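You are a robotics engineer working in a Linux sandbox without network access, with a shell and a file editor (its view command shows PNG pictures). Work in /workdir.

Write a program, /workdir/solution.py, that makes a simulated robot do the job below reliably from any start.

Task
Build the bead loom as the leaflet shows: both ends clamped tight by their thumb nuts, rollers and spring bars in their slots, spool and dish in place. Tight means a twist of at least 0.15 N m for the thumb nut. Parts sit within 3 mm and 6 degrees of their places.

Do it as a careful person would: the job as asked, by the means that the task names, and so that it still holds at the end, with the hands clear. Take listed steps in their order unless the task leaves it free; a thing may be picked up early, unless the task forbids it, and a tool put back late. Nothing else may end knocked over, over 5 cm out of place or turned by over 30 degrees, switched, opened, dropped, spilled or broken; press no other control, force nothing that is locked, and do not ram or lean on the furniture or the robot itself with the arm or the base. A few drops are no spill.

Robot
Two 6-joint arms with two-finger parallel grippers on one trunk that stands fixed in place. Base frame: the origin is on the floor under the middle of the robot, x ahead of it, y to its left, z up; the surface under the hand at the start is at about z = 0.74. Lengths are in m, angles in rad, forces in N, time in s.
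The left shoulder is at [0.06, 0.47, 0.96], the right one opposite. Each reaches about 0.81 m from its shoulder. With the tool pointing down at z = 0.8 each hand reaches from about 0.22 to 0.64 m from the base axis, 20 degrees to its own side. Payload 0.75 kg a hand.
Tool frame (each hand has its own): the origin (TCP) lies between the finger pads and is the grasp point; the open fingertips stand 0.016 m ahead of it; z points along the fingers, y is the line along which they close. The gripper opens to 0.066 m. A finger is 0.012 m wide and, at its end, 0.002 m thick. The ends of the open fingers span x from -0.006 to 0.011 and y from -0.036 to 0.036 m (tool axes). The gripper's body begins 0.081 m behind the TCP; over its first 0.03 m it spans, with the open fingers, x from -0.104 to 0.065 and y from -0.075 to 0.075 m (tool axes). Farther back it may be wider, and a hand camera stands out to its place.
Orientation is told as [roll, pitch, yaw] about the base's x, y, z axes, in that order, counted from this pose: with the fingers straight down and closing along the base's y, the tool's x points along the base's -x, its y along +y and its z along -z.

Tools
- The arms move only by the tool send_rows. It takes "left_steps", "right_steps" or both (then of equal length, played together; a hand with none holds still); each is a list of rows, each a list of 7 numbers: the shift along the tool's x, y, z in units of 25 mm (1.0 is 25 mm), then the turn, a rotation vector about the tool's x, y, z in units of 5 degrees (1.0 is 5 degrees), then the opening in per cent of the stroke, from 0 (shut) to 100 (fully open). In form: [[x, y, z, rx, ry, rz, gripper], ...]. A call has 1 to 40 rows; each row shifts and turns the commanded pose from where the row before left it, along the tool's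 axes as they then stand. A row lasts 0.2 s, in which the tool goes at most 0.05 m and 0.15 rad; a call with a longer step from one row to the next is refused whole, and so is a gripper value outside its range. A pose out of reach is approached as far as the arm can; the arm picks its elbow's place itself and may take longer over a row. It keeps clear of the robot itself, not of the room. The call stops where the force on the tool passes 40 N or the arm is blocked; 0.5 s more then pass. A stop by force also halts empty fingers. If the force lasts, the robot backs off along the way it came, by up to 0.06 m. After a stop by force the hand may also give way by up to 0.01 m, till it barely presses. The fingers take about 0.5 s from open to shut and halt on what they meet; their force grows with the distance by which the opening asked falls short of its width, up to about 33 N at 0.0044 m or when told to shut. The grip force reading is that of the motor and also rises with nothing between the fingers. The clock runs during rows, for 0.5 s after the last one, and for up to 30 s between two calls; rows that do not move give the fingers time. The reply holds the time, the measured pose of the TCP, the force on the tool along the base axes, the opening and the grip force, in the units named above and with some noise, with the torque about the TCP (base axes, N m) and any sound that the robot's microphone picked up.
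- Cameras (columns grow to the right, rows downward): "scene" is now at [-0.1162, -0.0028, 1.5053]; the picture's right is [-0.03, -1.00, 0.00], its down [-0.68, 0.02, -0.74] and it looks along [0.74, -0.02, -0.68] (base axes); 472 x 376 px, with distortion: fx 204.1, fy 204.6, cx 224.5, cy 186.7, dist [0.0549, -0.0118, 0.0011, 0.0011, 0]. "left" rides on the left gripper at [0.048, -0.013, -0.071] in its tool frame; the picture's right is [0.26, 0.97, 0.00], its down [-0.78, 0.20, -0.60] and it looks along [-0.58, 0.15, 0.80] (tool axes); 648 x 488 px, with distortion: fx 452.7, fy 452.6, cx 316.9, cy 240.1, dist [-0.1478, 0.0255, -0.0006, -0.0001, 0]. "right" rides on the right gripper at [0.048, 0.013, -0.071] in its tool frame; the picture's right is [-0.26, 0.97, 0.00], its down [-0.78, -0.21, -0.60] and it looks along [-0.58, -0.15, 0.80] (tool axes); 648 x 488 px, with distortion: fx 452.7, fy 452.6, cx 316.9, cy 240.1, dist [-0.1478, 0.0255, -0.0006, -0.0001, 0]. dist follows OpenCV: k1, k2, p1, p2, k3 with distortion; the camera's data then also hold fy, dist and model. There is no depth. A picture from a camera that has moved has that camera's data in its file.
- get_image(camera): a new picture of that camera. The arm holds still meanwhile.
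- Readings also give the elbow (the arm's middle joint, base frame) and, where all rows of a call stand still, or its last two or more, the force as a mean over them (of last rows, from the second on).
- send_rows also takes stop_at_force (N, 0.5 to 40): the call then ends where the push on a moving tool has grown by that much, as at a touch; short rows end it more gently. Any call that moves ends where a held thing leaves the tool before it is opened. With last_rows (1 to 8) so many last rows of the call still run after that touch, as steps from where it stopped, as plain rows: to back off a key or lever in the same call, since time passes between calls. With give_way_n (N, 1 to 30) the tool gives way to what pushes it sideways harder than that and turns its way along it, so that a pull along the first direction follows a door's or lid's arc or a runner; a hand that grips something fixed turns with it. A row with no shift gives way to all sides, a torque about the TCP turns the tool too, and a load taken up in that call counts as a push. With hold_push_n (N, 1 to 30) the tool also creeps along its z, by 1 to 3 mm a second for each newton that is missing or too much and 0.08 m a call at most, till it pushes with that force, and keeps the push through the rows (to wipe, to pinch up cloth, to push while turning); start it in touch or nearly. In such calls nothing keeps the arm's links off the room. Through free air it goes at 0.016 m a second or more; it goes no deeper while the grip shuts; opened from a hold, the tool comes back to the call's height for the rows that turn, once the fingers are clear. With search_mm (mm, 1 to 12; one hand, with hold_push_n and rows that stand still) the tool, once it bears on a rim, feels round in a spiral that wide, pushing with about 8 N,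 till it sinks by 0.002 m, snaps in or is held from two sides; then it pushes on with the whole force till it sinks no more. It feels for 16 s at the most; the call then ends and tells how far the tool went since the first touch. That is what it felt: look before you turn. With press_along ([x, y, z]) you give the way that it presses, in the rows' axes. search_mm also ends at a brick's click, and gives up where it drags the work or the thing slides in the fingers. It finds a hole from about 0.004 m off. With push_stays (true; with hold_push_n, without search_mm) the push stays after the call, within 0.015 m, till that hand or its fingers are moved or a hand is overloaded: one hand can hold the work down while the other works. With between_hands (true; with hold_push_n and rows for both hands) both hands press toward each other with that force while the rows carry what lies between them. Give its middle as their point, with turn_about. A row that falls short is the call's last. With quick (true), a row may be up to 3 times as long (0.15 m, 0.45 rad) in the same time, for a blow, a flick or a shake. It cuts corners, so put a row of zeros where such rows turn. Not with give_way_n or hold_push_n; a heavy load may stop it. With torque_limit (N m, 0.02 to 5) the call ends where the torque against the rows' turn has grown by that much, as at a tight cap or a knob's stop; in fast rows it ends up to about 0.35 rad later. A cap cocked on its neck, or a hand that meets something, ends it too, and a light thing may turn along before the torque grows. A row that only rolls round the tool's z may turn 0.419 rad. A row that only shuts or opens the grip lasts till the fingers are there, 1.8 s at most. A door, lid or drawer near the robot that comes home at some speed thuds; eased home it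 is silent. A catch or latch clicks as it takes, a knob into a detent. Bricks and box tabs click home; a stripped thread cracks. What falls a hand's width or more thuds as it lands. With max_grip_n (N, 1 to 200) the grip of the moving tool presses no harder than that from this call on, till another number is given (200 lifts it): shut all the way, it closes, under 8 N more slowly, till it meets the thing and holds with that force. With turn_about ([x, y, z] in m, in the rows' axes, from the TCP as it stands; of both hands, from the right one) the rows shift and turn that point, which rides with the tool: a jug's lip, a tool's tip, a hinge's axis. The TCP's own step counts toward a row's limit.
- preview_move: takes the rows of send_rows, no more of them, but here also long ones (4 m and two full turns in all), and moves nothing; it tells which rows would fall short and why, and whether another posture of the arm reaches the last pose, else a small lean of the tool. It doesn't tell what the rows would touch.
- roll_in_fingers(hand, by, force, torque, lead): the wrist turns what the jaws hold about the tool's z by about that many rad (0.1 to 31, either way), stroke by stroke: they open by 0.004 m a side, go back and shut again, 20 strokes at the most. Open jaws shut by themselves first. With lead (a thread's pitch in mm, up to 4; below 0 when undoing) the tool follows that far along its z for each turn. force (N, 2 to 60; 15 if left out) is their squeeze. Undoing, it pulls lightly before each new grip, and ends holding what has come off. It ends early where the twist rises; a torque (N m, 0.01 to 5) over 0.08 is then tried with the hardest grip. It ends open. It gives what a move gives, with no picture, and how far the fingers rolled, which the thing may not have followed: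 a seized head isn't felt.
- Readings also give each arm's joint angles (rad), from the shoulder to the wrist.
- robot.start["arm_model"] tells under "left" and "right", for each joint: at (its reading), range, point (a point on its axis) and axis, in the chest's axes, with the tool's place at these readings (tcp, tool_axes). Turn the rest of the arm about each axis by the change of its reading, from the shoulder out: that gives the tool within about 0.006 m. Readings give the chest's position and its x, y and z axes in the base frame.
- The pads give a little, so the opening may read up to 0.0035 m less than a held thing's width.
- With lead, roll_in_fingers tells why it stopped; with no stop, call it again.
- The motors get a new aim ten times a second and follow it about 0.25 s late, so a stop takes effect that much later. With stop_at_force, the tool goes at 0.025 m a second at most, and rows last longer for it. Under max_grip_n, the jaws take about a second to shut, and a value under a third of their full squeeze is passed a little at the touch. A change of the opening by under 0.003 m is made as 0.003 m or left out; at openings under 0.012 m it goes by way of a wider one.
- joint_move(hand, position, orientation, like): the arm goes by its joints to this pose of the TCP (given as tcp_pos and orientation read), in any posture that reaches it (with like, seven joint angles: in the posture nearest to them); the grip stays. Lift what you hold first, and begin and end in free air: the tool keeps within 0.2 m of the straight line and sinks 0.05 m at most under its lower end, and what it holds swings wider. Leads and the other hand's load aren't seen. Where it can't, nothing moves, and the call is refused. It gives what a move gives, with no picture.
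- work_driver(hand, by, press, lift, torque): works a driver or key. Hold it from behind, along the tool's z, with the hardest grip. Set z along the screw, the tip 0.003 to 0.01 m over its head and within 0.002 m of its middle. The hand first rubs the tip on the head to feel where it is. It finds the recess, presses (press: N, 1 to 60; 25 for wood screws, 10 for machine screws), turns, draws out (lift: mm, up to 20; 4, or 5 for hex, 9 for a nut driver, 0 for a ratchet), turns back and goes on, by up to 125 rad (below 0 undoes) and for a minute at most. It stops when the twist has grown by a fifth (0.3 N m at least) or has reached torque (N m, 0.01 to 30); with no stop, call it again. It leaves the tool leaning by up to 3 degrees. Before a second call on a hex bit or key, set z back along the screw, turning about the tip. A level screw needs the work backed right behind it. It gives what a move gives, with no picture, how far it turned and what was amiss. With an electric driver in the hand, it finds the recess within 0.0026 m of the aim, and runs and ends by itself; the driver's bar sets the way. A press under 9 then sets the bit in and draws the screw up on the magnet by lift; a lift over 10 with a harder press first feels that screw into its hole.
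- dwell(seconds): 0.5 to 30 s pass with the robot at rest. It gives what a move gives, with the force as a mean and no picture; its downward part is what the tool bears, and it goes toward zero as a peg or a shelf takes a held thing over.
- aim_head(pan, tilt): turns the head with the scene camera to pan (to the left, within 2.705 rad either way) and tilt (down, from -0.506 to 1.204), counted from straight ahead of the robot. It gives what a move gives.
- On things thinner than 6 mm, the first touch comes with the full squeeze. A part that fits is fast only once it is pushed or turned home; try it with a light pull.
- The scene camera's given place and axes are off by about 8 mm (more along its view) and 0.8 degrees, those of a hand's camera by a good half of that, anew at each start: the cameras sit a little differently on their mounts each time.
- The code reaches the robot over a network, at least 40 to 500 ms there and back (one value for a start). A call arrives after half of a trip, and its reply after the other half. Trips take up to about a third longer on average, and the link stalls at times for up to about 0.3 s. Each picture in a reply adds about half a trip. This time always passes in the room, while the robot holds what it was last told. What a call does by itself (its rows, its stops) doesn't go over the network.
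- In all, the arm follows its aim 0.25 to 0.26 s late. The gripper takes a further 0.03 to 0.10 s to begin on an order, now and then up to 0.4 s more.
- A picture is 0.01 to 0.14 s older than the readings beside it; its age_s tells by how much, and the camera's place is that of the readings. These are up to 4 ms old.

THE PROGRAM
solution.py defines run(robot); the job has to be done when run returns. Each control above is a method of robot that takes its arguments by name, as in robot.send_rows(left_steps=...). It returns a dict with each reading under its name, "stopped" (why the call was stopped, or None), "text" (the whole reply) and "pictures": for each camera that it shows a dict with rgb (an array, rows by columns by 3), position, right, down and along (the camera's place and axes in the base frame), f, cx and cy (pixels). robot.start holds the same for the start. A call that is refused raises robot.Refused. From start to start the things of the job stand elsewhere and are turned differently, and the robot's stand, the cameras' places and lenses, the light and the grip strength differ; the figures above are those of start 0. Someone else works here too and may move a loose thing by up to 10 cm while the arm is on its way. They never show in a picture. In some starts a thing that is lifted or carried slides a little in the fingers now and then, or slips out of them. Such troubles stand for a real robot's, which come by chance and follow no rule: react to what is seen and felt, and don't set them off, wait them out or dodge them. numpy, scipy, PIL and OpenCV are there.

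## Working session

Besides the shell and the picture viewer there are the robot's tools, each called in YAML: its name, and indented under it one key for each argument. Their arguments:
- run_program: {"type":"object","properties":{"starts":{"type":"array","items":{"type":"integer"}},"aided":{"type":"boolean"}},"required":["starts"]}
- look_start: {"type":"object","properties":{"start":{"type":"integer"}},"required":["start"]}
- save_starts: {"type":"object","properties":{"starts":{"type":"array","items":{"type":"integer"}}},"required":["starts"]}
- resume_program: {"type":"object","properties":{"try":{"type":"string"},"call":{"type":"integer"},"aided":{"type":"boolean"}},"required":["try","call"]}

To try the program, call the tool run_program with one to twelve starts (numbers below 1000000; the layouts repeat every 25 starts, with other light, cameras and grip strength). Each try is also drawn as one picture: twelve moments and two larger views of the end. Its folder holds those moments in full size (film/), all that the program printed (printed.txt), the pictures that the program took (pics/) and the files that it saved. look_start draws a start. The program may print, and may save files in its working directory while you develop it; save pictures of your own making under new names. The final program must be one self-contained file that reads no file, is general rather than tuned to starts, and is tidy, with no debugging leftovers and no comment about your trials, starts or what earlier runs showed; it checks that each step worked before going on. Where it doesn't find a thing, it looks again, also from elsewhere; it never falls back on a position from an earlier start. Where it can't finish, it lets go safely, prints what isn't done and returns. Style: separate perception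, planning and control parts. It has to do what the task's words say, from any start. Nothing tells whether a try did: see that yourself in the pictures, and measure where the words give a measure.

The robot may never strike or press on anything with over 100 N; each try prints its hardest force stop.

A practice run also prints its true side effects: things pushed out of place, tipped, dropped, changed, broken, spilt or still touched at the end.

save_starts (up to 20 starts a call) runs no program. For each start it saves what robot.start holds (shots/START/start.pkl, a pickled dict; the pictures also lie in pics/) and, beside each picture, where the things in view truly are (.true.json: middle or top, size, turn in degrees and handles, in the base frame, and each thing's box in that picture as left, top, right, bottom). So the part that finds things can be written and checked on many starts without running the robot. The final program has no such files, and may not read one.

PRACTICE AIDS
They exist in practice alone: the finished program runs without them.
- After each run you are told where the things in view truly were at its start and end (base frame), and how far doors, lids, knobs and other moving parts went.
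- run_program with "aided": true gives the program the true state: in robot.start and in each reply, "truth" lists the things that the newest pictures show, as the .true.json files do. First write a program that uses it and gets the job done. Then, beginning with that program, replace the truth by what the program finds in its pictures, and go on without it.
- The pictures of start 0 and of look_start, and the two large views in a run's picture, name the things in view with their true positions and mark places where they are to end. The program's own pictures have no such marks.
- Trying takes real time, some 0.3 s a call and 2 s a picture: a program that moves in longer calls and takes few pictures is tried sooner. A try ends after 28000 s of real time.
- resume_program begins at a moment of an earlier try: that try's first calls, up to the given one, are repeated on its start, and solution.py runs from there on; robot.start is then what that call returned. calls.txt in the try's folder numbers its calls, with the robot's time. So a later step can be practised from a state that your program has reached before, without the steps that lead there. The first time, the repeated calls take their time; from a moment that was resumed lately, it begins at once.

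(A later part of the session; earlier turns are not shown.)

View /tmp/m.png

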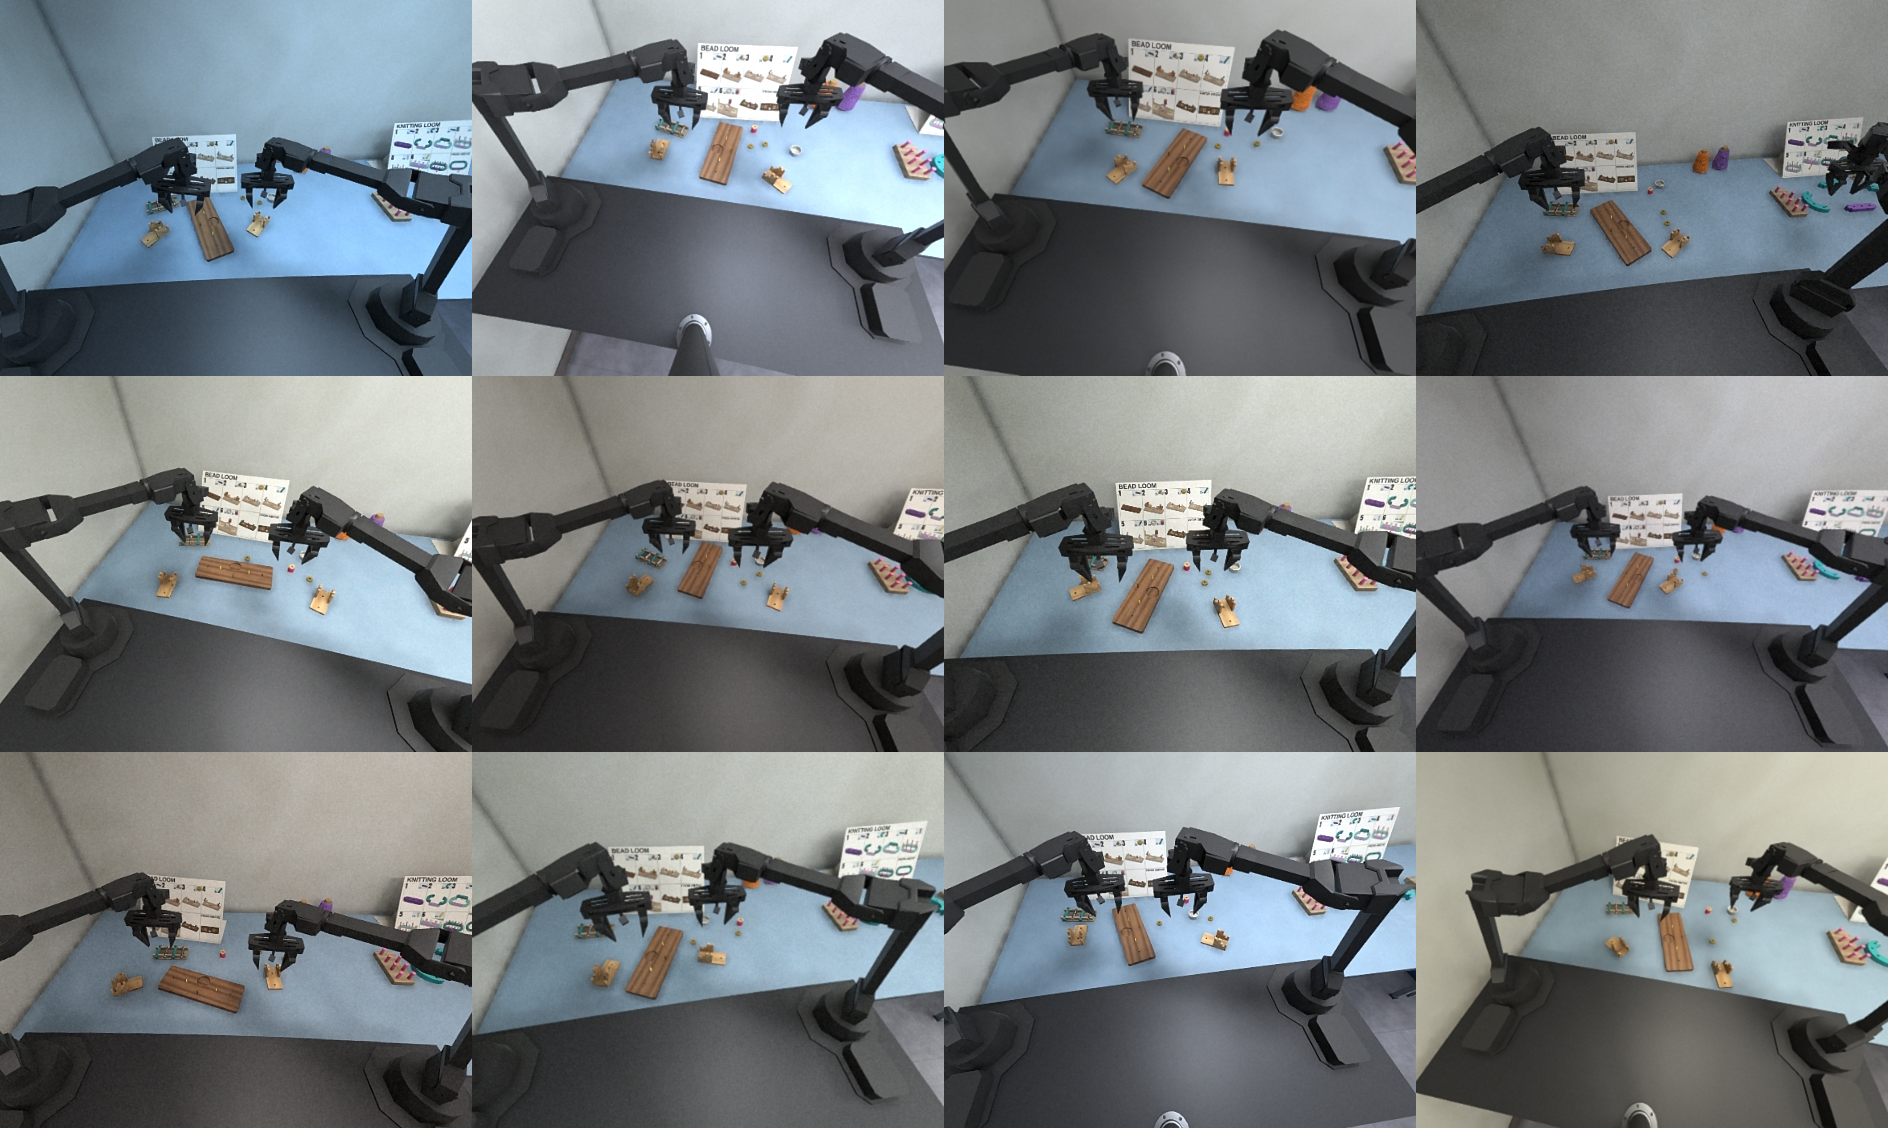

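```bash
cd /workdir; python3 -c "
import json,numpy as np,cv2
W=400
tiles=[]
for s in range(25):
    T={}
    for c in ('scene','left','right'):
        for t in json.load(open(f'shots/{s}/pics/000_{c}.true.json'))['things']:
            T[(t['name'],tuple(t['centre']))]=t
    im=np.full((300,400,3),255,np.uint8)
    def P(x,y): return (int(200-y*350),int(290-x*300*350/300*0.9))
    def P(x,y): return (int(200-y*330),int(295-x*330))
    for t in T.values():
        a=np.radians(t['yaw']); sx,sy,sz=t['size']
        if t['tilt']==90: sx,sy=sx,sz
        R=np.array([[np.cos(a),-np.sin(a)],[np.sin(a),np.cos(a)]])
        pts=[P(*(np.array(t['centre'][:2])+R@np.array([i*sx/2,j*sy/2]))) for i,j in((1,1),(1,-1),(-1,-1),(-1,1))]
        col={'thumb nut':(0,160,200),'bead dish':(100,100,100),'warp spool':(200,0,200),'warp roller':(200,150,0)}.get(t['name'],(0,0,0))
        cv2.polylines(im,[np.array(pts)],True,col,1)
        if 'end' in t['name'] or 'board' in t['name']:
            cv2.line(im,P(*t['centre'][:2]),P(*(np.array(t['centre'][:2])+R@np.array([sx/2,0]))),(0,0,255),1)
    for y in (.47,-.47): cv2.circle(im,P(.06,y),4,(255,0,0),-1)
    cv2.putText(im,str(s),(5,20),0,.7,(0,0,0),2)
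    cv2.rectangle(im,(0,0),(399,299),(180,180,180))
    tiles.append(im)
cv2.imwrite('/tmp/m.png',np.vstack([np.hstack(tiles[i*5:i*5+5]) for i in range(5)]))
ims=[cv2.imread(f'shots/{s}/pics/000_{c}.png') for s in range(1,5) for c in ('left','right')]
cv2.imwrite('/tmp/m2.png',np.vstack([np.hstack(ims[i*2:i*2+2]) for i in range(4)]))
import pickle
for s in range(25):
    d=pickle.load(open(f'shots/{s}/start.pkl','rb'))
    p=d['pictures']
    print(s,d['left_tcp_pos'],d['left_orientation'],d['right_tcp_pos'],d['right_orientation'],d['head pan, tilt'],p['left']['f'],p['left']['cx'],p['left']['cy'],p['right']['f'],p['scene']['f'],p['left']['dist'][:2])
"
```

```text
0 [0.273, 0.0944, 1.0627] [0.014, 0.007, -0.003] [0.3253, -0.1366, 1.0254] [-0.012, 0.009, 0.004] [-0.03, 0.744] 452.7 316.9 240.1 452.7 204.1 [-0.1478  0.0255]
1 [0.3282, 0.1303, 1.0228] [0.012, 0.009, -0.005] [0.3617, -0.2071, 1.0438] [-0.009, 0.012, 0.004] [0.166, 1.073] 452.7 316.9 240.1 452.7 203.9 [-0.1478  0.0255]
2 [0.4113, 0.2185, 0.993] [0.007, 0.012, -0.002] [0.3256, -0.136, 1.0587] [-0.01, 0.009, 0.004] [0.122, 0.997] 452.7 316.9 240.1 452.7 232.4 [-0.1478  0.0255]
3 [0.3141, 0.1625, 1.0819] [0.013, 0.008, -0.004] [0.3279, -0.7142, 1.0347] [0.019, 0.023, -0.004] [-0.127, 0.738] 452.7 316.9 240.1 452.7 211.4 [-0.1478  0.0255]
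4 [0.3513, 0.2268, 1.0404] [0.01, 0.01, -0.004] [0.3427, -0.0809, 1.0362] [-0.014, 0.01, 0.004] [0.216, 0.838] 452.7 316.9 240.1 452.7 213.2 [-0.1478  0.0255]
5 [0.3279, 0.1313, 1.0471] [0.014, 0.01, -0.003] [0.2643, -0.1164, 1.0784] [-0.014, 0.009, 0.004] [0.106, 0.853] 452.7 316.9 240.1 452.7 194.5 [-0.1478  0.0255]
6 [0.2597, 0.1266, 1.072] [0.012, 0.008, -0.004] [0.3224, -0.1432, 1.0364] [-0.012, 0.009, 0.004] [-0.03, 0.792] 452.7 316.9 240.1 452.7 236.1 [-0.1478  0.0255]
7 [0.3153, 0.1583, 1.056] [0.012, 0.011, -0.004] [0.3162, -0.1565, 1.035] [-0.012, 0.011, 0.004] [0.028, 0.827] 452.7 316.9 240.1 452.7 176.9 [-0.1478  0.0255]
8 [0.3618, 0.209, 1.0399] [0.012, 0.01, -0.002] [0.3264, -0.1327, 0.9863] [-0.012, 0.007, 0.004] [0.019, 0.752] 452.7 316.9 240.1 452.7 219.8 [-0.1478  0.0255]
9 [0.2735, 0.0923, 1.0773] [0.014, 0.009, -0.003] [0.3234, -0.1417, 1.0424] [-0.009, 0.007, 0.005] [-0.147, 0.86] 452.7 316.9 240.1 452.7 222.9 [-0.1478  0.0255]
10 [0.3301, 0.1258, 1.0432] [0.014, 0.014, -0.002] [0.2698, -0.1024, 1.0643] [-0.016, 0.007, 0.004] [-0.143, 0.934] 452.7 316.9 240.1 452.7 201.2 [-0.1478  0.0255]
11 [0.2815, 0.0639, 1.0725] [0.014, 0.009, -0.004] [0.4372, -0.2579, 1.0065] [-0.009, 0.014, 0.003] [0.183, 0.937] 452.7 316.9 240.1 452.7 186.7 [-0.1478  0.0255]
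12 [0.4061, 0.1989, 0.9915] [0.009, 0.012, -0.003] [0.267, -0.1101, 1.0713] [-0.014, 0.007, 0.004] [0.075, 0.759] 452.7 316.9 240.1 452.7 186.7 [-0.1478  0.0255]
13 [0.3227, 0.1444, 1.0085] [0.014, 0.009, -0.002] [0.3756, -0.1814, 1.0078] [-0.011, 0.01, 0.004] [-0.019, 0.881] 452.7 316.9 240.1 452.7 184.5 [-0.1478  0.0255]
14 [0.2769, 0.0804, 1.0614] [0.014, 0.011, -0.005] [0.3127, -0.1638, 1.0627] [-0.013, 0.009, 0.004] [-0.161, 0.836] 452.7 316.9 240.1 452.7 203.5 [-0.1478  0.0255]
15 [0.2718, 0.099, 1.0563] [0.014, 0.007, -0.003] [0.3287, -0.1278, 1.0562] [-0.012, 0.009, 0.003] [-0.012, 0.949] 452.7 316.9 240.1 452.7 246.1 [-0.1478  0.0255]
16 [0.3289, 0.1287, 1.0397] [0.014, 0.008, -0.005] [0.3642, -0.2038, 1.0219] [-0.011, 0.012, 0.004] [-0.14, 0.935] 452.7 316.9 240.1 452.7 203.8 [-0.1478  0.0255]
17 [0.2648, 0.1163, 1.0727] [0.016, 0.009, -0.004] [0.3242, -0.139, 1.0298] [-0.012, 0.008, 0.003] [0.202, 0.892] 452.7 316.9 240.1 452.7 175.5 [-0.1478  0.0255]
18 [0.4072, 0.3006, 1.0164] [0.007, 0.012, -0.002] [0.3625, -0.6674, 0.9846] [0.014, 0.025, -0.002] [0.103, 0.92] 452.7 316.9 240.1 452.7 200.5 [-0.1478  0.0255]
19 [0.3236, 0.1415, 1.0615] [0.012, 0.011, -0.003] [0.3367, -0.1046, 1.0478] [-0.012, 0.011, 0.005] [0.052, 1.04] 452.7 316.9 240.1 452.7 178.4 [-0.1478  0.0255]
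20 [0.3221, 0.1448, 1.0075] [0.012, 0.011, -0.004] [0.3348, -0.1099, 1.0494] [-0.013, 0.01, 0.003] [0.058, 0.853] 452.7 316.9 240.1 452.7 209.5 [-0.1478  0.0255]
21 [0.3669, 0.1996, 0.9902] [0.009, 0.01, -0.004] [0.3815, -0.1678, 0.9823] [-0.012, 0.01, 0.004] [-0.075, 0.801] 452.7 316.9 240.1 452.7 185.8 [-0.1478  0.0255]
22 [0.3138, 0.1622, 1.0636] [0.01, 0.01, -0.003] [0.3388, -0.0973, 1.0269] [-0.012, 0.01, 0.002] [0.157, 0.986] 452.7 316.9 240.1 452.7 241.2 [-0.1478  0.0255]
23 [0.3723, 0.1885, 1.0056] [0.012, 0.01, -0.004] [0.3233, -0.141, 1.0018] [-0.012, 0.007, 0.004] [-0.065, 0.993] 452.7 316.9 240.1 452.7 230.0 [-0.1478  0.0255]
24 [0.2732, 0.0943, 1.0601] [0.014, 0.009, -0.004] [0.2711, -0.0991, 1.0785] [-0.012, 0.007, 0.003] [-0.136, 0.895] 452.7 316.9 240.1 452.7 231.5 [-0.1478  0.0255]
```

View /tmp/m.png

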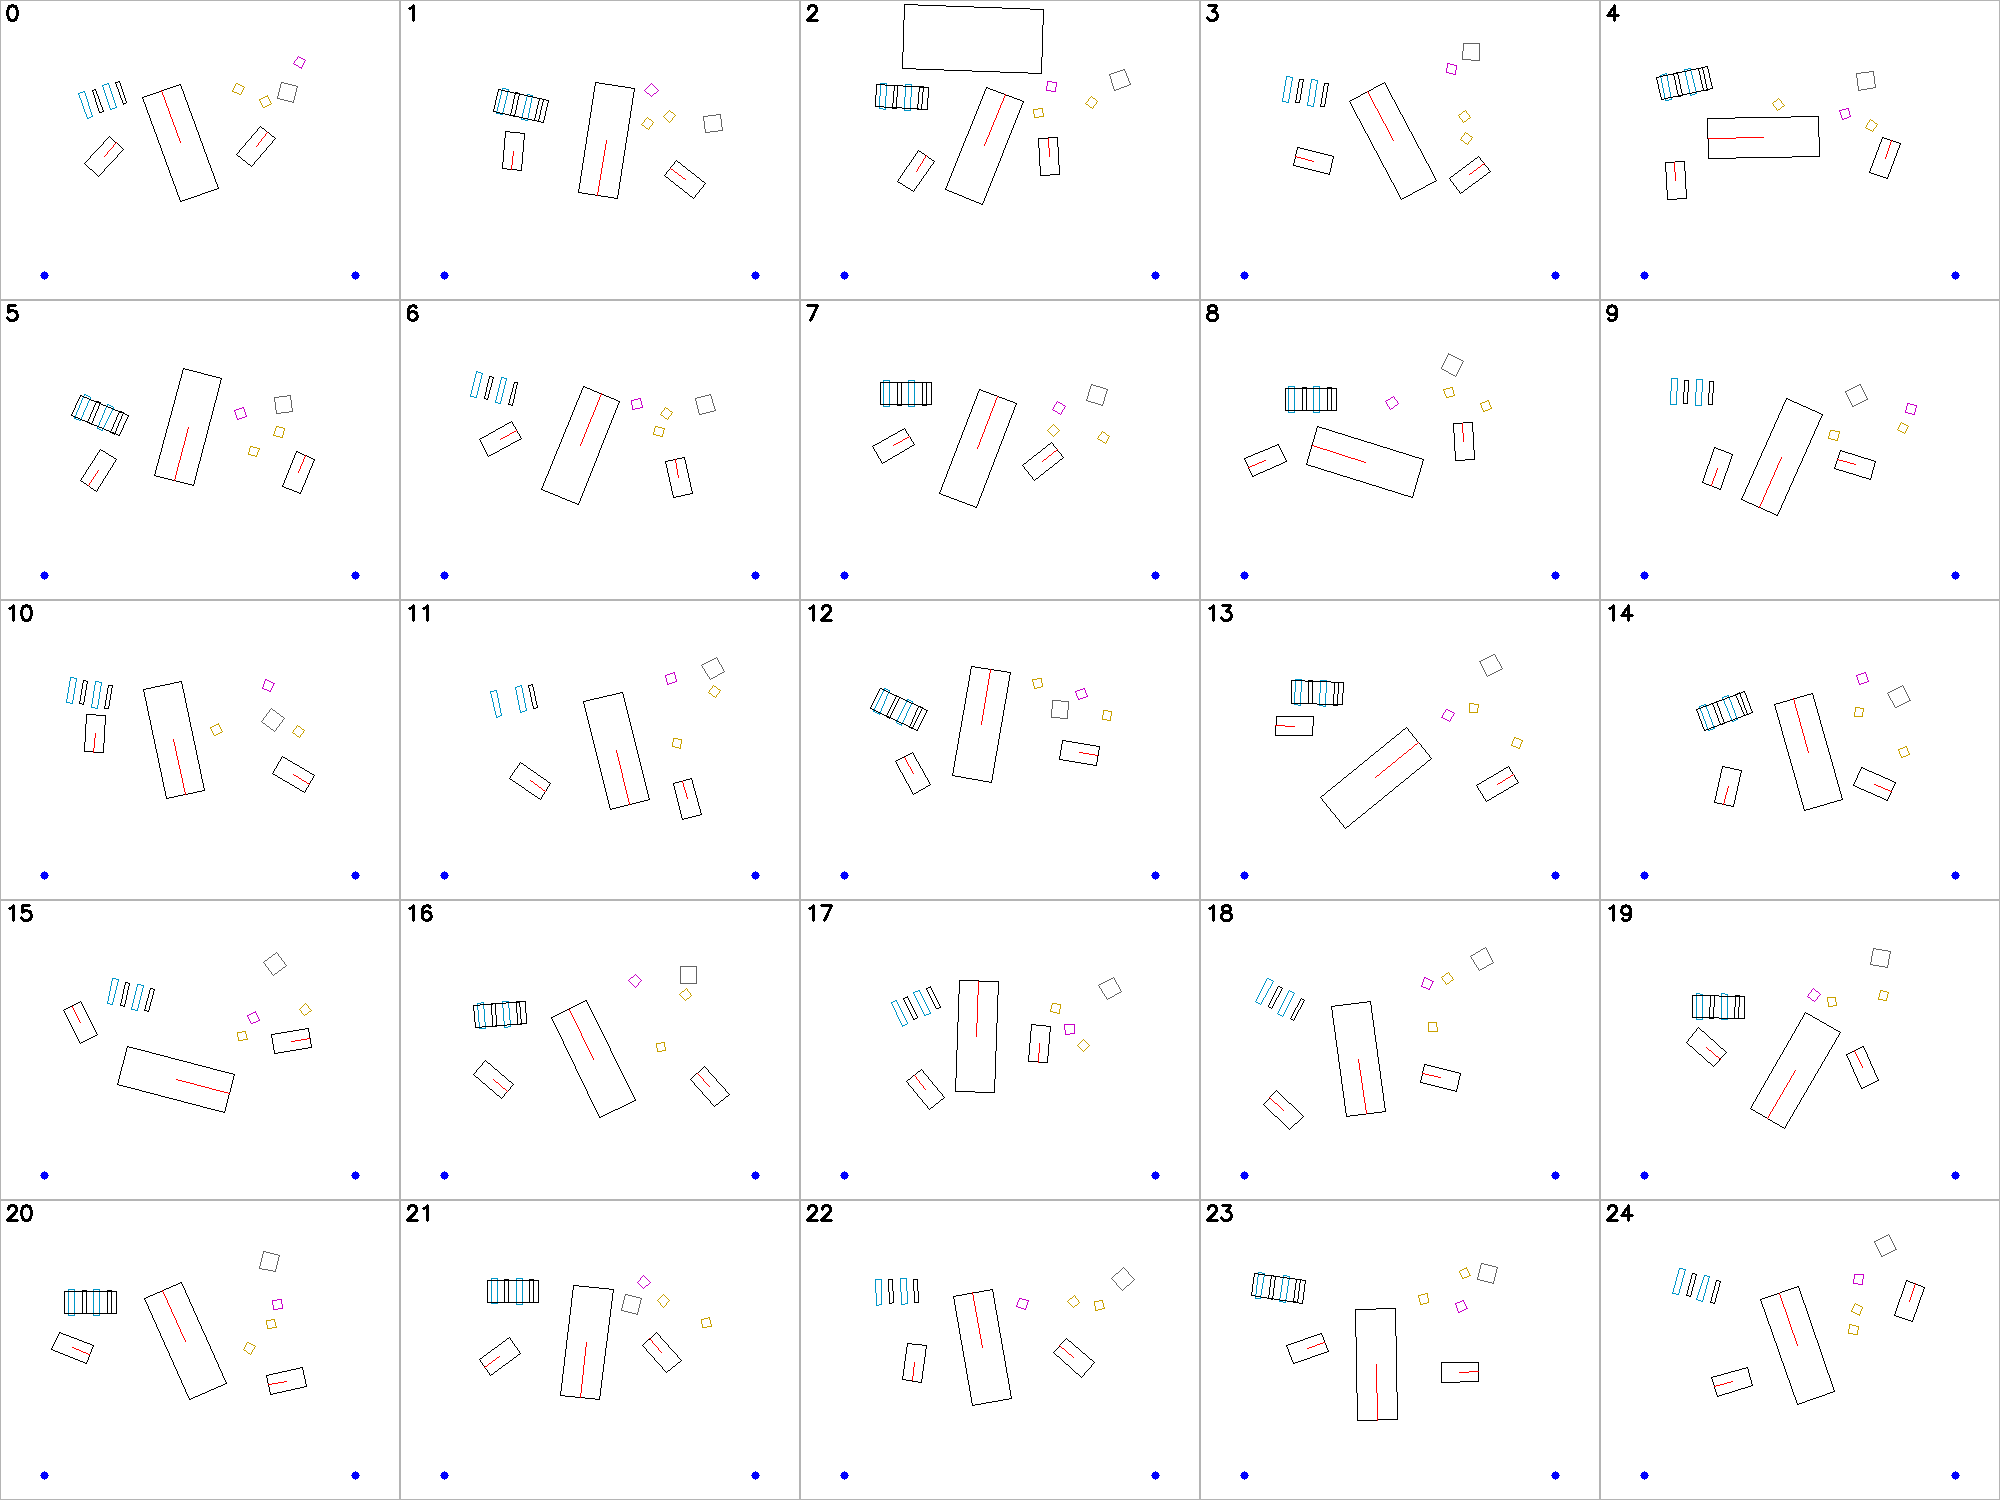

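View /tmp/m2.png

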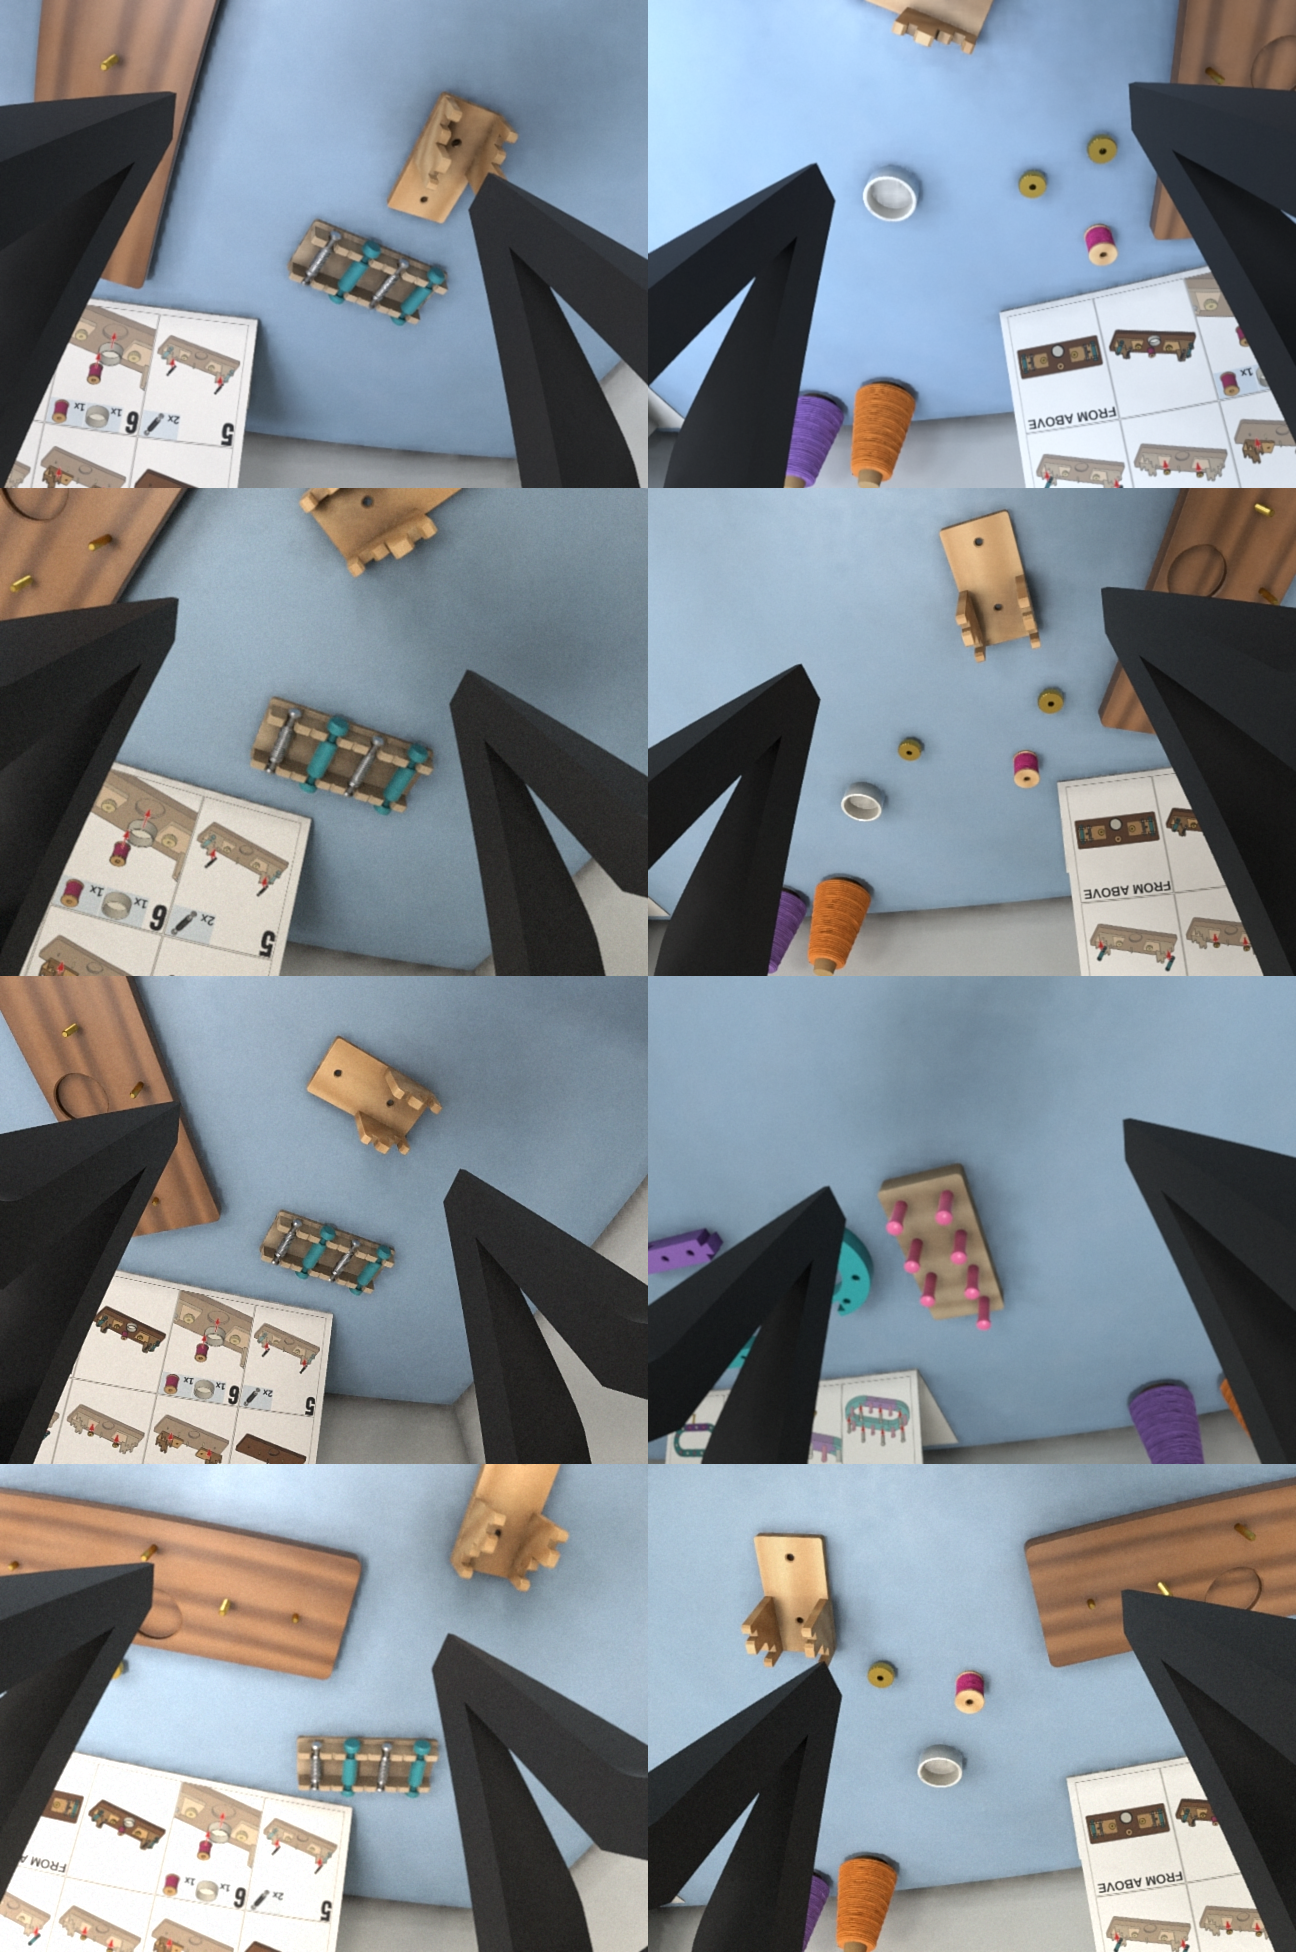

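```bash
mkdir -p /workdir/dev && cd /workdir && cat > dev/base.py <<'EOF'
import numpy as np, cv2, pickle, time
from scipy.spatial.transform import Rotation as Rot
R0=np.diag([-1.,1,-1])
def rpy2R(o): return Rot.from_euler('xyz',o).as_matrix()@R0
def R2rpy(R): return Rot.from_matrix(R@R0.T).as_euler('xyz')
def show(r,h):
    return f"t={r['t']} p={r[h+'_tcp_pos']} o={r[h+'_orientation']} f={r[h+'_ft_force']} m={r[h+'_moment']} w={r[h+'_gripper_width']} gf={r[h+'_gripper_force']} q={r[h+'_joint angles']} stop={r['stopped']}"
class Arm:
    def __init__(s,robot,h):
        s.robot=robot;s.h=h;s.r=robot.start
        s.p=np.array(s.r[h+'_tcp_pos']);s.R=rpy2R(s.r[h+'_orientation']);s.g=100*min(1,s.r[h+'_gripper_width']/0.066)
    def meas(s): return np.array(s.r[s.h+'_tcp_pos']),rpy2R(s.r[s.h+'_orientation'])
    def rows(s,p,R,g,v=0.03,w=0.12):
        rv=Rot.from_matrix(s.R.T@R).as_rotvec()
        n=int(max(1,np.ceil(np.linalg.norm(p-s.p)/v),np.ceil(np.linalg.norm(rv)/w)))
        out=[];Rc=s.R
        for i in range(n):
            d=Rc.T@(p-s.p)/n
            out.append([*(d/0.025),*(rv/n/np.radians(5)),g]);Rc=Rc@Rot.from_rotvec(rv/n).as_matrix()
        return [[float(x) for x in r] for r in out]
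    def go(s,p,R=None,g=None,v=0.03,w=0.12,still=0,**kw):
        p=np.array(p,float);R=s.R if R is None else R;g=s.g if g is None else g
        rows=s.rows(p,R,g,v,w)+[[0,0,0,0,0,0,g]]*still
        for i in range(0,len(rows),40):
            s.r=s.robot.send_rows(**{s.h+'_steps':rows[i:i+40]},**kw)
        s.p=p;s.R=R;s.g=g
        print('go',s.h,np.round(p,4),np.round(R2rpy(R),3),'->',show(s.r,s.h),list(s.r['pictures']))
        return s.r
EOF
cat > dev/e1.py <<'EOF'
def run(robot):
    print([m for m in dir(robot) if not m.startswith('_')])
    L=Arm(robot,'left');Rr=Arm(robot,'right')
    log=[]
    def pic(c):
        r=robot.get_image(camera=c);log.append(r);return r
    r=Rr.go([0.35,-0.35,1.05])
    print(r['text'])
    r=L.go([0.45,0.15,1.0],rpy2R([0,-0.5,0]))
    r=pic('left');print(r['text']);print(r.keys())
    L.go([0.55,0.16,0.97],rpy2R([0,-0.6,-0.1]));pic('left')
    L.go([0.55,0.02,0.97],rpy2R([0,-0.6,-0.2]));pic('left')
    L.go([0.55,0.02,0.90],rpy2R([0,-0.6,-0.2]));pic('left')
    L.go([0.55,0.16,0.90],rpy2R([0,-0.6,-0.1]));pic('left')
    for i in range(3): L.go(L.p)
    for i in range(5): L.go(L.p+[0.001,0,0])
    for i in range(5): L.go(L.p+[0,0.001,0])
    for i in range(5): L.go(L.p+[0,0,0.001])
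    pickle.dump(log,open('log.pkl','wb'))
EOF
cat dev/base.py dev/e1.py > solution.py
```

```text
(no output)
```

run_program:
  starts: [2]
  aided: true

```text
start 2: the program ran to its end; ended at 34 s after 29 calls; force stops 0; side effects: none; picture: runs/004_start2/film.png
truly, at the start (base frame, m): bead loom board middle [0.452, 0.047, 0.763], turned -22.0 degrees; bead loom end middle [0.375, 0.254, 0.771], turned -34.0 degrees; warp roller middle [0.603, 0.355, 0.756], turned -93.0 degrees; spring bar middle [0.601, 0.317, 0.755], turned -93.0 degrees; bead loom end middle [0.419, -0.149, 0.771], turned 3.0 degrees; warp roller middle [0.599, 0.279, 0.756], turned -93.0 degrees; spring bar middle [0.597, 0.241, 0.755], turned -93.0 degrees; bead dish middle [0.652, -0.363, 0.751], turned -71.0 degrees; warp spool middle [0.631, -0.155, 0.757], turned -97.0 degrees; thumb nut middle [0.551, -0.117, 0.747], turned -84.0 degrees; thumb nut middle [0.584, -0.278, 0.747], turned -128.0 degrees; roller rest middle [0.6, 0.297, 0.752], turned -93.0 degrees; bead loom leaflet middle [0.776, 0.082, 0.873], turned -92.0 degrees
truly, at the end (base frame, m): bead loom board middle [0.452, 0.047, 0.763], turned -22.0 degrees; bead loom end middle [0.375, 0.254, 0.771], turned -34.0 degrees; warp roller middle [0.603, 0.355, 0.756], turned -93.0 degrees; spring bar middle [0.601, 0.317, 0.755], turned -93.0 degrees; bead loom end middle [0.419, -0.149, 0.771], turned 3.0 degrees; warp roller middle [0.599, 0.279, 0.756], turned -93.0 degrees; spring bar middle [0.597, 0.241, 0.755], turned -93.0 degrees; bead dish middle [0.652, -0.363, 0.751], turned -71.0 degrees; warp spool middle [0.631, -0.155, 0.757], turned -97.0 degrees; thumb nut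 middle [0.551, -0.117, 0.747], turned -84.0 degrees; thumb nut middle [0.584, -0.278, 0.747], turned -128.0 degrees; roller rest middle [0.6, 0.297, 0.752], turned -93.0 degrees; bead loom leaflet middle [0.776, 0.082, 0.873], turned -92.0 degrees
55 0.16  0.9  ] [ 0.  -0.6 -0.1] -> t=22.9 p=[0.5524, 0.1592, 0.8908] o=[0.007, -0.583, -0.106] f=[-2.3, 1.2, -3.5] m=[-0.12, -0.16, -0.1] w=0.0659 gf=0.1 q=[0.665, 0.572, 0.0, 1.417, -0.478, 0.703, 0.859] stop=None []
go left [0.555 0.161 0.9  ] [ 0.  -0.6 -0.1] -> t=24.0 p=[0.5531, 0.16, 0.8913] o=[0.007, -0.583, -0.103] f=[2.9, -2.3, -2.0] m=[0.03, -0.01, 0.0] w=0.0659 gf=0.0 q=[0.663, 0.572, 0.0, 1.417, -0.478, 0.703, 0.859] stop=None []
go left [0.555 0.162 0.9  ] [ 0.  -0.6 -0.1] -> t=25.1 p=[0.5534, 0.1604, 0.8915] o=[0.007, -0.583, -0.103] f=[4.9, -4.5, -1.8] m=[0.1, 0.03, 0.04] w=0.0659 gf=0.0 q=[0.663, 0.572, 0.0, 1.417, -0.478, 0.703, 0.857] stop=None []
go left [0.555 0.163 0.9  ] [ 0.  -0.6 -0.1] -> t=26.2 p=[0.5535, 0.1611, 0.8916] o=[0.007, -0.585, -0.103] f=[5.0, -5.0, -3.6] m=[0.15, 0.04, 0.04] w=0.0659 gf=0.0 q=[0.661, 0.572, 0.0, 1.417, -0.478, 0.703, 0.857] stop=None []
go left [0.555 0.164 0.9  ] [ 0.  -0.6 -0.1] -> t=27.3 p=[0.5539, 0.1626, 0.8908] o=[0.009, -0.583, -0.103] f=[8.5, -6.0, -1.9] m=[0.2, 0.05, 0.07] w=0.0659 gf=0.0 q=[0.658, 0.571, 0.0, 1.419, -0.476, 0.703, 0.855] stop=None []
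go left [0.555 0.165 0.9  ] [ 0.  -0.6 -0.1] -> t=28.4 p=[0.5536, 0.1632, 0.8901] o=[0.009, -0.582, -0.103] f=[8.3, -6.2, -1.5] m=[0.17, 0.12, 0.08] w=0.0659 gf=0.1 q=[0.658, 0.571, 0.0, 1.422, -0.476, 0.7, 0.855] stop=None []
go left [0.555 0.165 0.901] [ 0.  -0.6 -0.1] -> t=29.4 p=[0.5532, 0.1638, 0.8894] o=[0.009, -0.58, -0.105] f=[8.9, -7.8, -2.4] m=[0.14, 0.02, 0.03] w=0.0659 gf=0.1 q=[0.658, 0.571, 0.0, 1.426, -0.476, 0.7, 0.855] stop=None []
go left [0.555 0.165 0.902] [ 0.  -0.6 -0.1] -> t=30.5 p=[0.5531, 0.1638, 0.8896] o=[0.009, -0.58, -0.105] f=[4.0, -4.0, -3.8] m=[0.08, -0.06, -0.02] w=0.0659 gf=0.0 q=[0.658, 0.571, 0.0, 1.426, -0.476, 0.7, 0.853] stop=None []
go left [0.555 0.165 0.903] [ 0.  -0.6 -0.1] -> t=31.6 p=[0.553, 0.1637, 0.8897] o=[0.009, -0.58, -0.105] f=[4.4, -3.7, -4.1] m=[-0.1, -0.12, -0.08] w=0.0659 gf=0.2 q=[0.658, 0.569, 0.0, 1.426, -0.475, 0.7, 0.852] stop=None []
go left [0.555 0.165 0.904] [ 0.  -0.6 -0.1] -> t=32.7 p=[0.5522, 0.1641, 0.8895] o=[0.012, -0.576, -0.108] f=[2.2, -2.4, -4.0] m=[-0.12, -0.14, -0.13] w=0.0659 gf=0.1 q=[0.658, 0.569, 0.0, 1.426, -0.469, 0.703, 0.845] stop=None []
go left [0.555 0.165 0.905] [ 0.  -0.6 -0.1] -> t=33.8 p=[0.5523, 0.1648, 0.89] o=[0.014, -0.572, -0.11] f=[0.6, -1.5, -5.1] m=[-0.08, -0.18, -0.12] w=0.0659 gf=0.0 q=[0.656, 0.569, 0.0, 1.426, -0.468, 0.707, 0.841] stop=None []
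```

```bash
cd /workdir/runs/004_start2; ls . pics film; cat printed.txt | cut -c1-330; head -5 calls.txt
```

```text
.:
calls.txt
film
film.png
log.pkl
pics
printed.txt
solution.py

film:
00_0s.png
01_7s.png
02_7s.png
03_14s.png
04_14s.png
05_20s.png
06_20s.png
07_25s.png
08_25s.png
09_31s.png
10_31s.png
11_34s.png

pics:
000_left.json
000_left.png
000_right.json
000_right.png
000_scene.json
000_scene.png
003_left.json
003_left.png
006_left.json
006_left.png
008_left.json
008_left.png
010_left.json
010_left.png
013_left.json
013_left.png
['Refused', 'start']
go right [ 0.35 -0.35  1.05] [-0.01   0.009  0.004] -> t=2.3 p=[0.3527, -0.3493, 1.0473] o=[-0.007, 0.019, 0.003] f=[7.4, 3.4, 2.4] m=[-0.14, 0.23, -0.01] w=0.0659 gf=0.1 q=[0.389, -0.127, 0.0, 1.758, 0.002, 1.531, 0.386] stop=None []
t: 2.3
left_tcp_pos: [0.4115, 0.2184, 0.9929]
left_orientation: [0.005, 0.012, -0.002]
left_ft_force: [3.6, -1.9, 2.0]
left_moment: [0.13, 0.16, 0.01]
left_gripper_width: 0.0659
left_gripper_force: 0.0
left_joint angles: [0.621, 0.271, 0.0, 1.436, 0.003, 1.449, 0.618]
left_elbow: [0.1721, 0.3899, 1.2331]
right_tcp_pos: [0.3527, -0.3493, 1.0473]
right_orientation: [-0.007, 0.019, 0.003]
right_ft_force: [7.4, 3.4, 2.4]
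right_moment: [-0.14, 0.23, -0.01]
right_gripper_width: 0.0659
right_gripper_force: 0.1
right_joint angles: [0.389, -0.127, 0.0, 1.758, 0.002, 1.531, 0.386]
right_elbow: [0.08, -0.4621, 1.2651]
right joints allow a turn about the tool's z of: [2.618, -3.316]
chest position: [0.0, 0.0001, 0.9601]
chest axes: [[1.0, 0.0, 0.0], [0.0, 1.0, 0.0], [0.0, 0.0, 1.0]]
head pan, tilt: [0.122, 0.997]
go left [0.45 0.15 1.  ] [ 0.  -0.5  0. ] -> t=4.3 p=[0.4505, 0.1496, 1.0022] o=[-0.007, -0.498, 0.009] f=[-1.5, 1.3, 2.0] m=[0.08, 0.2, 0.07] w=0.0659 gf=0.1 q=[0.826, 0.279, 0.0, 1.473, -0.408, 1.07, 0.97] stop=None []
taken
dict_keys(['stopped', 'text', 'taken', 'truth', 'pictures'])
go left [0.55 0.16 0.97] [ 0.  -0.6 -0.1] -> t=6.5 p=[0.5455, 0.1623, 0.9713] o=[0.003, -0.595, -0.096] f=[-6.0, 5.7, 0.0] m=[0.12, 0.12, 0.07] w=0.0659 gf=0.1 q=[0.672, 0.456, 0.0, 1.34, -0.414, 0.876, 0.766] stop=None []
go left [0.55 0.02 0.97] [ 0.  -0.6 -0.2] -> t=9.1 p=[0.5484, 0.0184, 0.9688] o=[0.0, -0.6, -0.199] f=[-11.1, 12.2, -2.7] m=[-0.07, -0.19, -0.07] w=0.0659 gf=0.1 q=[0.848, 0.918, 0.0, 0.522, -0.37, 1.225, 0.689] stop=None []
go left [0.55 0.02 0.9 ] [ 0.  -0.6 -0.2] -> t=11.1 p=[0.5485, 0.017, 0.9025] o=[-0.007, -0.6, -0.197] f=[0.5, -1.5, 3.2] m=[0.03, 0.13, 0.08] w=0.0659 gf=0.1 q=[0.848, 0.913, 0.0, 0.756, -0.41, 1.011, 0.787] stop=None []
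go left [0.55 0.16 0.9 ] [ 0.  -0.6 -0.1] -> t=13.6 p=[0.5507, 0.1598, 0.8862] o=[0.014, -0.579, -0.106] f=[9.0, -7.2, -2.8] m=[0.06, 0.17, 0.11] w=0.0659 gf=0.1 q=[0.668, 0.578, 0.0, 1.424, -0.489, 0.702, 0.873] stop=None []
go left [0.55 0.16 0.9 ] [ 0.  -0.6 -0.1] -> t=15.3 p=[0.5502, 0.16, 0.8858] o=[0.014, -0.579, -0.108] f=[9.2, -6.7, -2.7] m=[0.09, 0.14, 0.13] w=0.0659 gf=0.1 q=[0.668, 0.576, 0.0, 1.428, -0.489, 0.7, 0.873] stop=None []
go left [0.55 0.16 0.9 ] [ 0.  -0.6 -0.1] -> t=16.4 p=[0.5501, 0.1601, 0.8862] o=[0.014, -0.579, -0.108] f=[8.1, -6.3, -2.8] m=[0.08, 0.15, 0.12] w=0.0659 gf=0.0 q=[0.668, 0.576, 0.0, 1.428, -0.489, 0.7, 0.873] stop=None []
go left [0.55 0.16 0.9 ] [ 0.  -0.6 -0.1] -> t=17.4 p=[0.5501, 0.1601, 0.8864] o=[0.014, -0.579, -0.108] f=[7.4, -6.5, -2.5] m=[0.05, 0.15, 0.09] w=0.0659 gf=0.0 q=[0.668, 0.576, 0.0, 1.429, -0.489, 0.698, 0.873] stop=None []
go left [0.551 0.16  0.9  ] [ 0.  -0.6 -0.1] -> t=18.5 p=[0.55, 0.1602, 0.8866] o=[0.017, -0.579, -0.113] f=[4.8, -5.2, -3.2] m=[0.08, 0.05, 0.04] w=0.0659 gf=0.1 q=[0.668, 0.574, 0.0, 1.429, -0.489, 0.698, 0.867] stop=None []
go left [0.552 0.16  0.9  ] [ 0.  -0.6 -0.1] -> t=19.6 p=[0.5501, 0.1603, 0.8866] o=[0.017, -0.581, -0.113] f=[5.3, -4.4, -3.2] m=[0.03, 0.02, -0.01] w=0.0659 gf=0.1 q=[0.668, 0.574, 0.0, 1.429, -0.489, 0.698, 0.866] stop=None []
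go left [0.553 0.16  0.9  ] [ 0.  -0.6 -0.1] -> t=20.7 p=[0.5498, 0.1601, 0.8868] o=[0.017, -0.579, -0.117] f=[1.1, -0.9, -4.3] m=[-0.13, -0.17, -0.14] w=0.0659 gf=0.0 q=[0.668, 0.574, 0.0, 1.429, -0.487, 0.7, 0.86] stop=None []
go left [0.554 0.16  0.9  ] [ 0.  -0.6 -0.1] -> t=21.8 p=[0.5514, 0.1598, 0.8892] o=[0.009, -0.581, -0.106] f=[-1.1, 1.9, -2.2] m=[-0.12, -0.17, -0.12] w=0.0659 gf=0.1 q=[0.667, 0.572, 0.0, 1.422, -0.48, 0.703, 0.86] stop=None []
go left [0.555 0.16  0.9  ] [ 0.  -0.6 -0.1] -> t=22.9 p=[0.5524, 0.1592, 0.8908] o=[0.007, -0.583, -0.106] f=[-2.3, 1.2, -3.5] m=[-0.12, -0.16, -0.1] w=0.0659 gf=0.1 q=[0.665, 0.572, 0.0, 1.417, -0.478, 0.703, 0.859] stop=None []
go left [0.555 0.161 0.9  ] [ 0.  -0.6 -0.1] -> t=24.0 p=[0.5531, 0.16, 0.8913] o=[0.007, -0.583, -0.103] f=[2.9, -2.3, -2.0] m=[0.03, -0.01, 0.0] w=0.0659 gf=0.0 q=[0.663, 0.572, 0.0, 1.417, -0.478, 0.703, 0.859] stop=None []
go left [0.555 0.162 0.9  ] [ 0.  -0.6 -0.1] -> t=25.1 p=[0.5534, 0.1604, 0.8915] o=[0.007, -0.583, -0.103] f=[4.9, -4.5, -1.8] m=[0.1, 0.03, 0.04] w=0.0659 gf=0.0 q=[0.663, 0.572, 0.0, 1.417, -0.478, 0.703, 0.857] stop=None []
go left [0.555 0.163 0.9  ] [ 0.  -0.6 -0.1] -> t=26.2 p=[0.5535, 0.1611, 0.8916] o=[0.007, -0.585, -0.103] f=[5.0, -5.0, -3.6] m=[0.15, 0.04, 0.04] w=0.0659 gf=0.0 q=[0.661, 0.572, 0.0, 1.417, -0.478, 0.703, 0.857] stop=None []
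go left [0.555 0.164 0.9  ] [ 0.  -0.6 -0.1] -> t=27.3 p=[0.5539, 0.1626, 0.8908] o=[0.009, -0.583, -0.103] f=[8.5, -6.0, -1.9] m=[0.2, 0.05, 0.07] w=0.0659 gf=0.0 q=[0.658, 0.571, 0.0, 1.419, -0.476, 0.703, 0.855] stop=None []
go left [0.555 0.165 0.9  ] [ 0.  -0.6 -0.1] -> t=28.4 p=[0.5536, 0.1632, 0.8901] o=[0.009, -0.582, -0.103] f=[8.3, -6.2, -1.5] m=[0.17, 0.12, 0.08] w=0.0659 gf=0.1 q=[0.658, 0.571, 0.0, 1.422, -0.476, 0.7, 0.855] stop=None []
go left [0.555 0.165 0.901] [ 0.  -0.6 -0.1] -> t=29.4 p=[0.5532, 0.1638, 0.8894] o=[0.009, -0.58, -0.105] f=[8.9, -7.8, -2.4] m=[0.14, 0.02, 0.03] w=0.0659 gf=0.1 q=[0.658, 0.571, 0.0, 1.426, -0.476, 0.7, 0.855] stop=None []
go left [0.555 0.165 0.902] [ 0.  -0.6 -0.1] -> t=30.5 p=[0.5531, 0.1638, 0.8896] o=[0.009, -0.58, -0.105] f=[4.0, -4.0, -3.8] m=[0.08, -0.06, -0.02] w=0.0659 gf=0.0 q=[0.658, 0.571, 0.0, 1.426, -0.476, 0.7, 0.853] stop=None []
go left [0.555 0.165 0.903] [ 0.  -0.6 -0.1] -> t=31.6 p=[0.553, 0.1637, 0.8897] o=[0.009, -0.58, -0.105] f=[4.4, -3.7, -4.1] m=[-0.1, -0.12, -0.08] w=0.0659 gf=0.2 q=[0.658, 0.569, 0.0, 1.426, -0.475, 0.7, 0.852] stop=None []
go left [0.555 0.165 0.904] [ 0.  -0.6 -0.1] -> t=32.7 p=[0.5522, 0.1641, 0.8895] o=[0.012, -0.576, -0.108] f=[2.2, -2.4, -4.0] m=[-0.12, -0.14, -0.13] w=0.0659 gf=0.1 q=[0.658, 0.569, 0.0, 1.426, -0.469, 0.703, 0.845] stop=None []
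go left [0.555 0.165 0.905] [ 0.  -0.6 -0.1] -> t=33.8 p=[0.5523, 0.1648, 0.89] o=[0.014, -0.572, -0.11] f=[0.6, -1.5, -5.1] m=[-0.08, -0.18, -0.12] w=0.0659 gf=0.0 q=[0.656, 0.569, 0.0, 1.426, -0.468, 0.707, 0.841] stop=None []
1 2.3 s send_rows
2 4.3 s send_rows
3 4.7 s get_image
4 6.5 s send_rows
5 6.9 s get_image
```

```bash
cd /workdir/runs/004_start2/pics; python3 -c "
import cv2,numpy as np
ims=[cv2.imread(f'{n}_left.png')[::-1,::-1] for n in ('003','006','008','010')]
cv2.imwrite('/tmp/m.png',cv2.resize(np.vstack([np.hstack(ims[:2]),np.hstack(ims[2:])]),None,fx=1.4,fy=1.4,interpolation=cv2.INTER_CUBIC))
"
```

```text
(no output)
```

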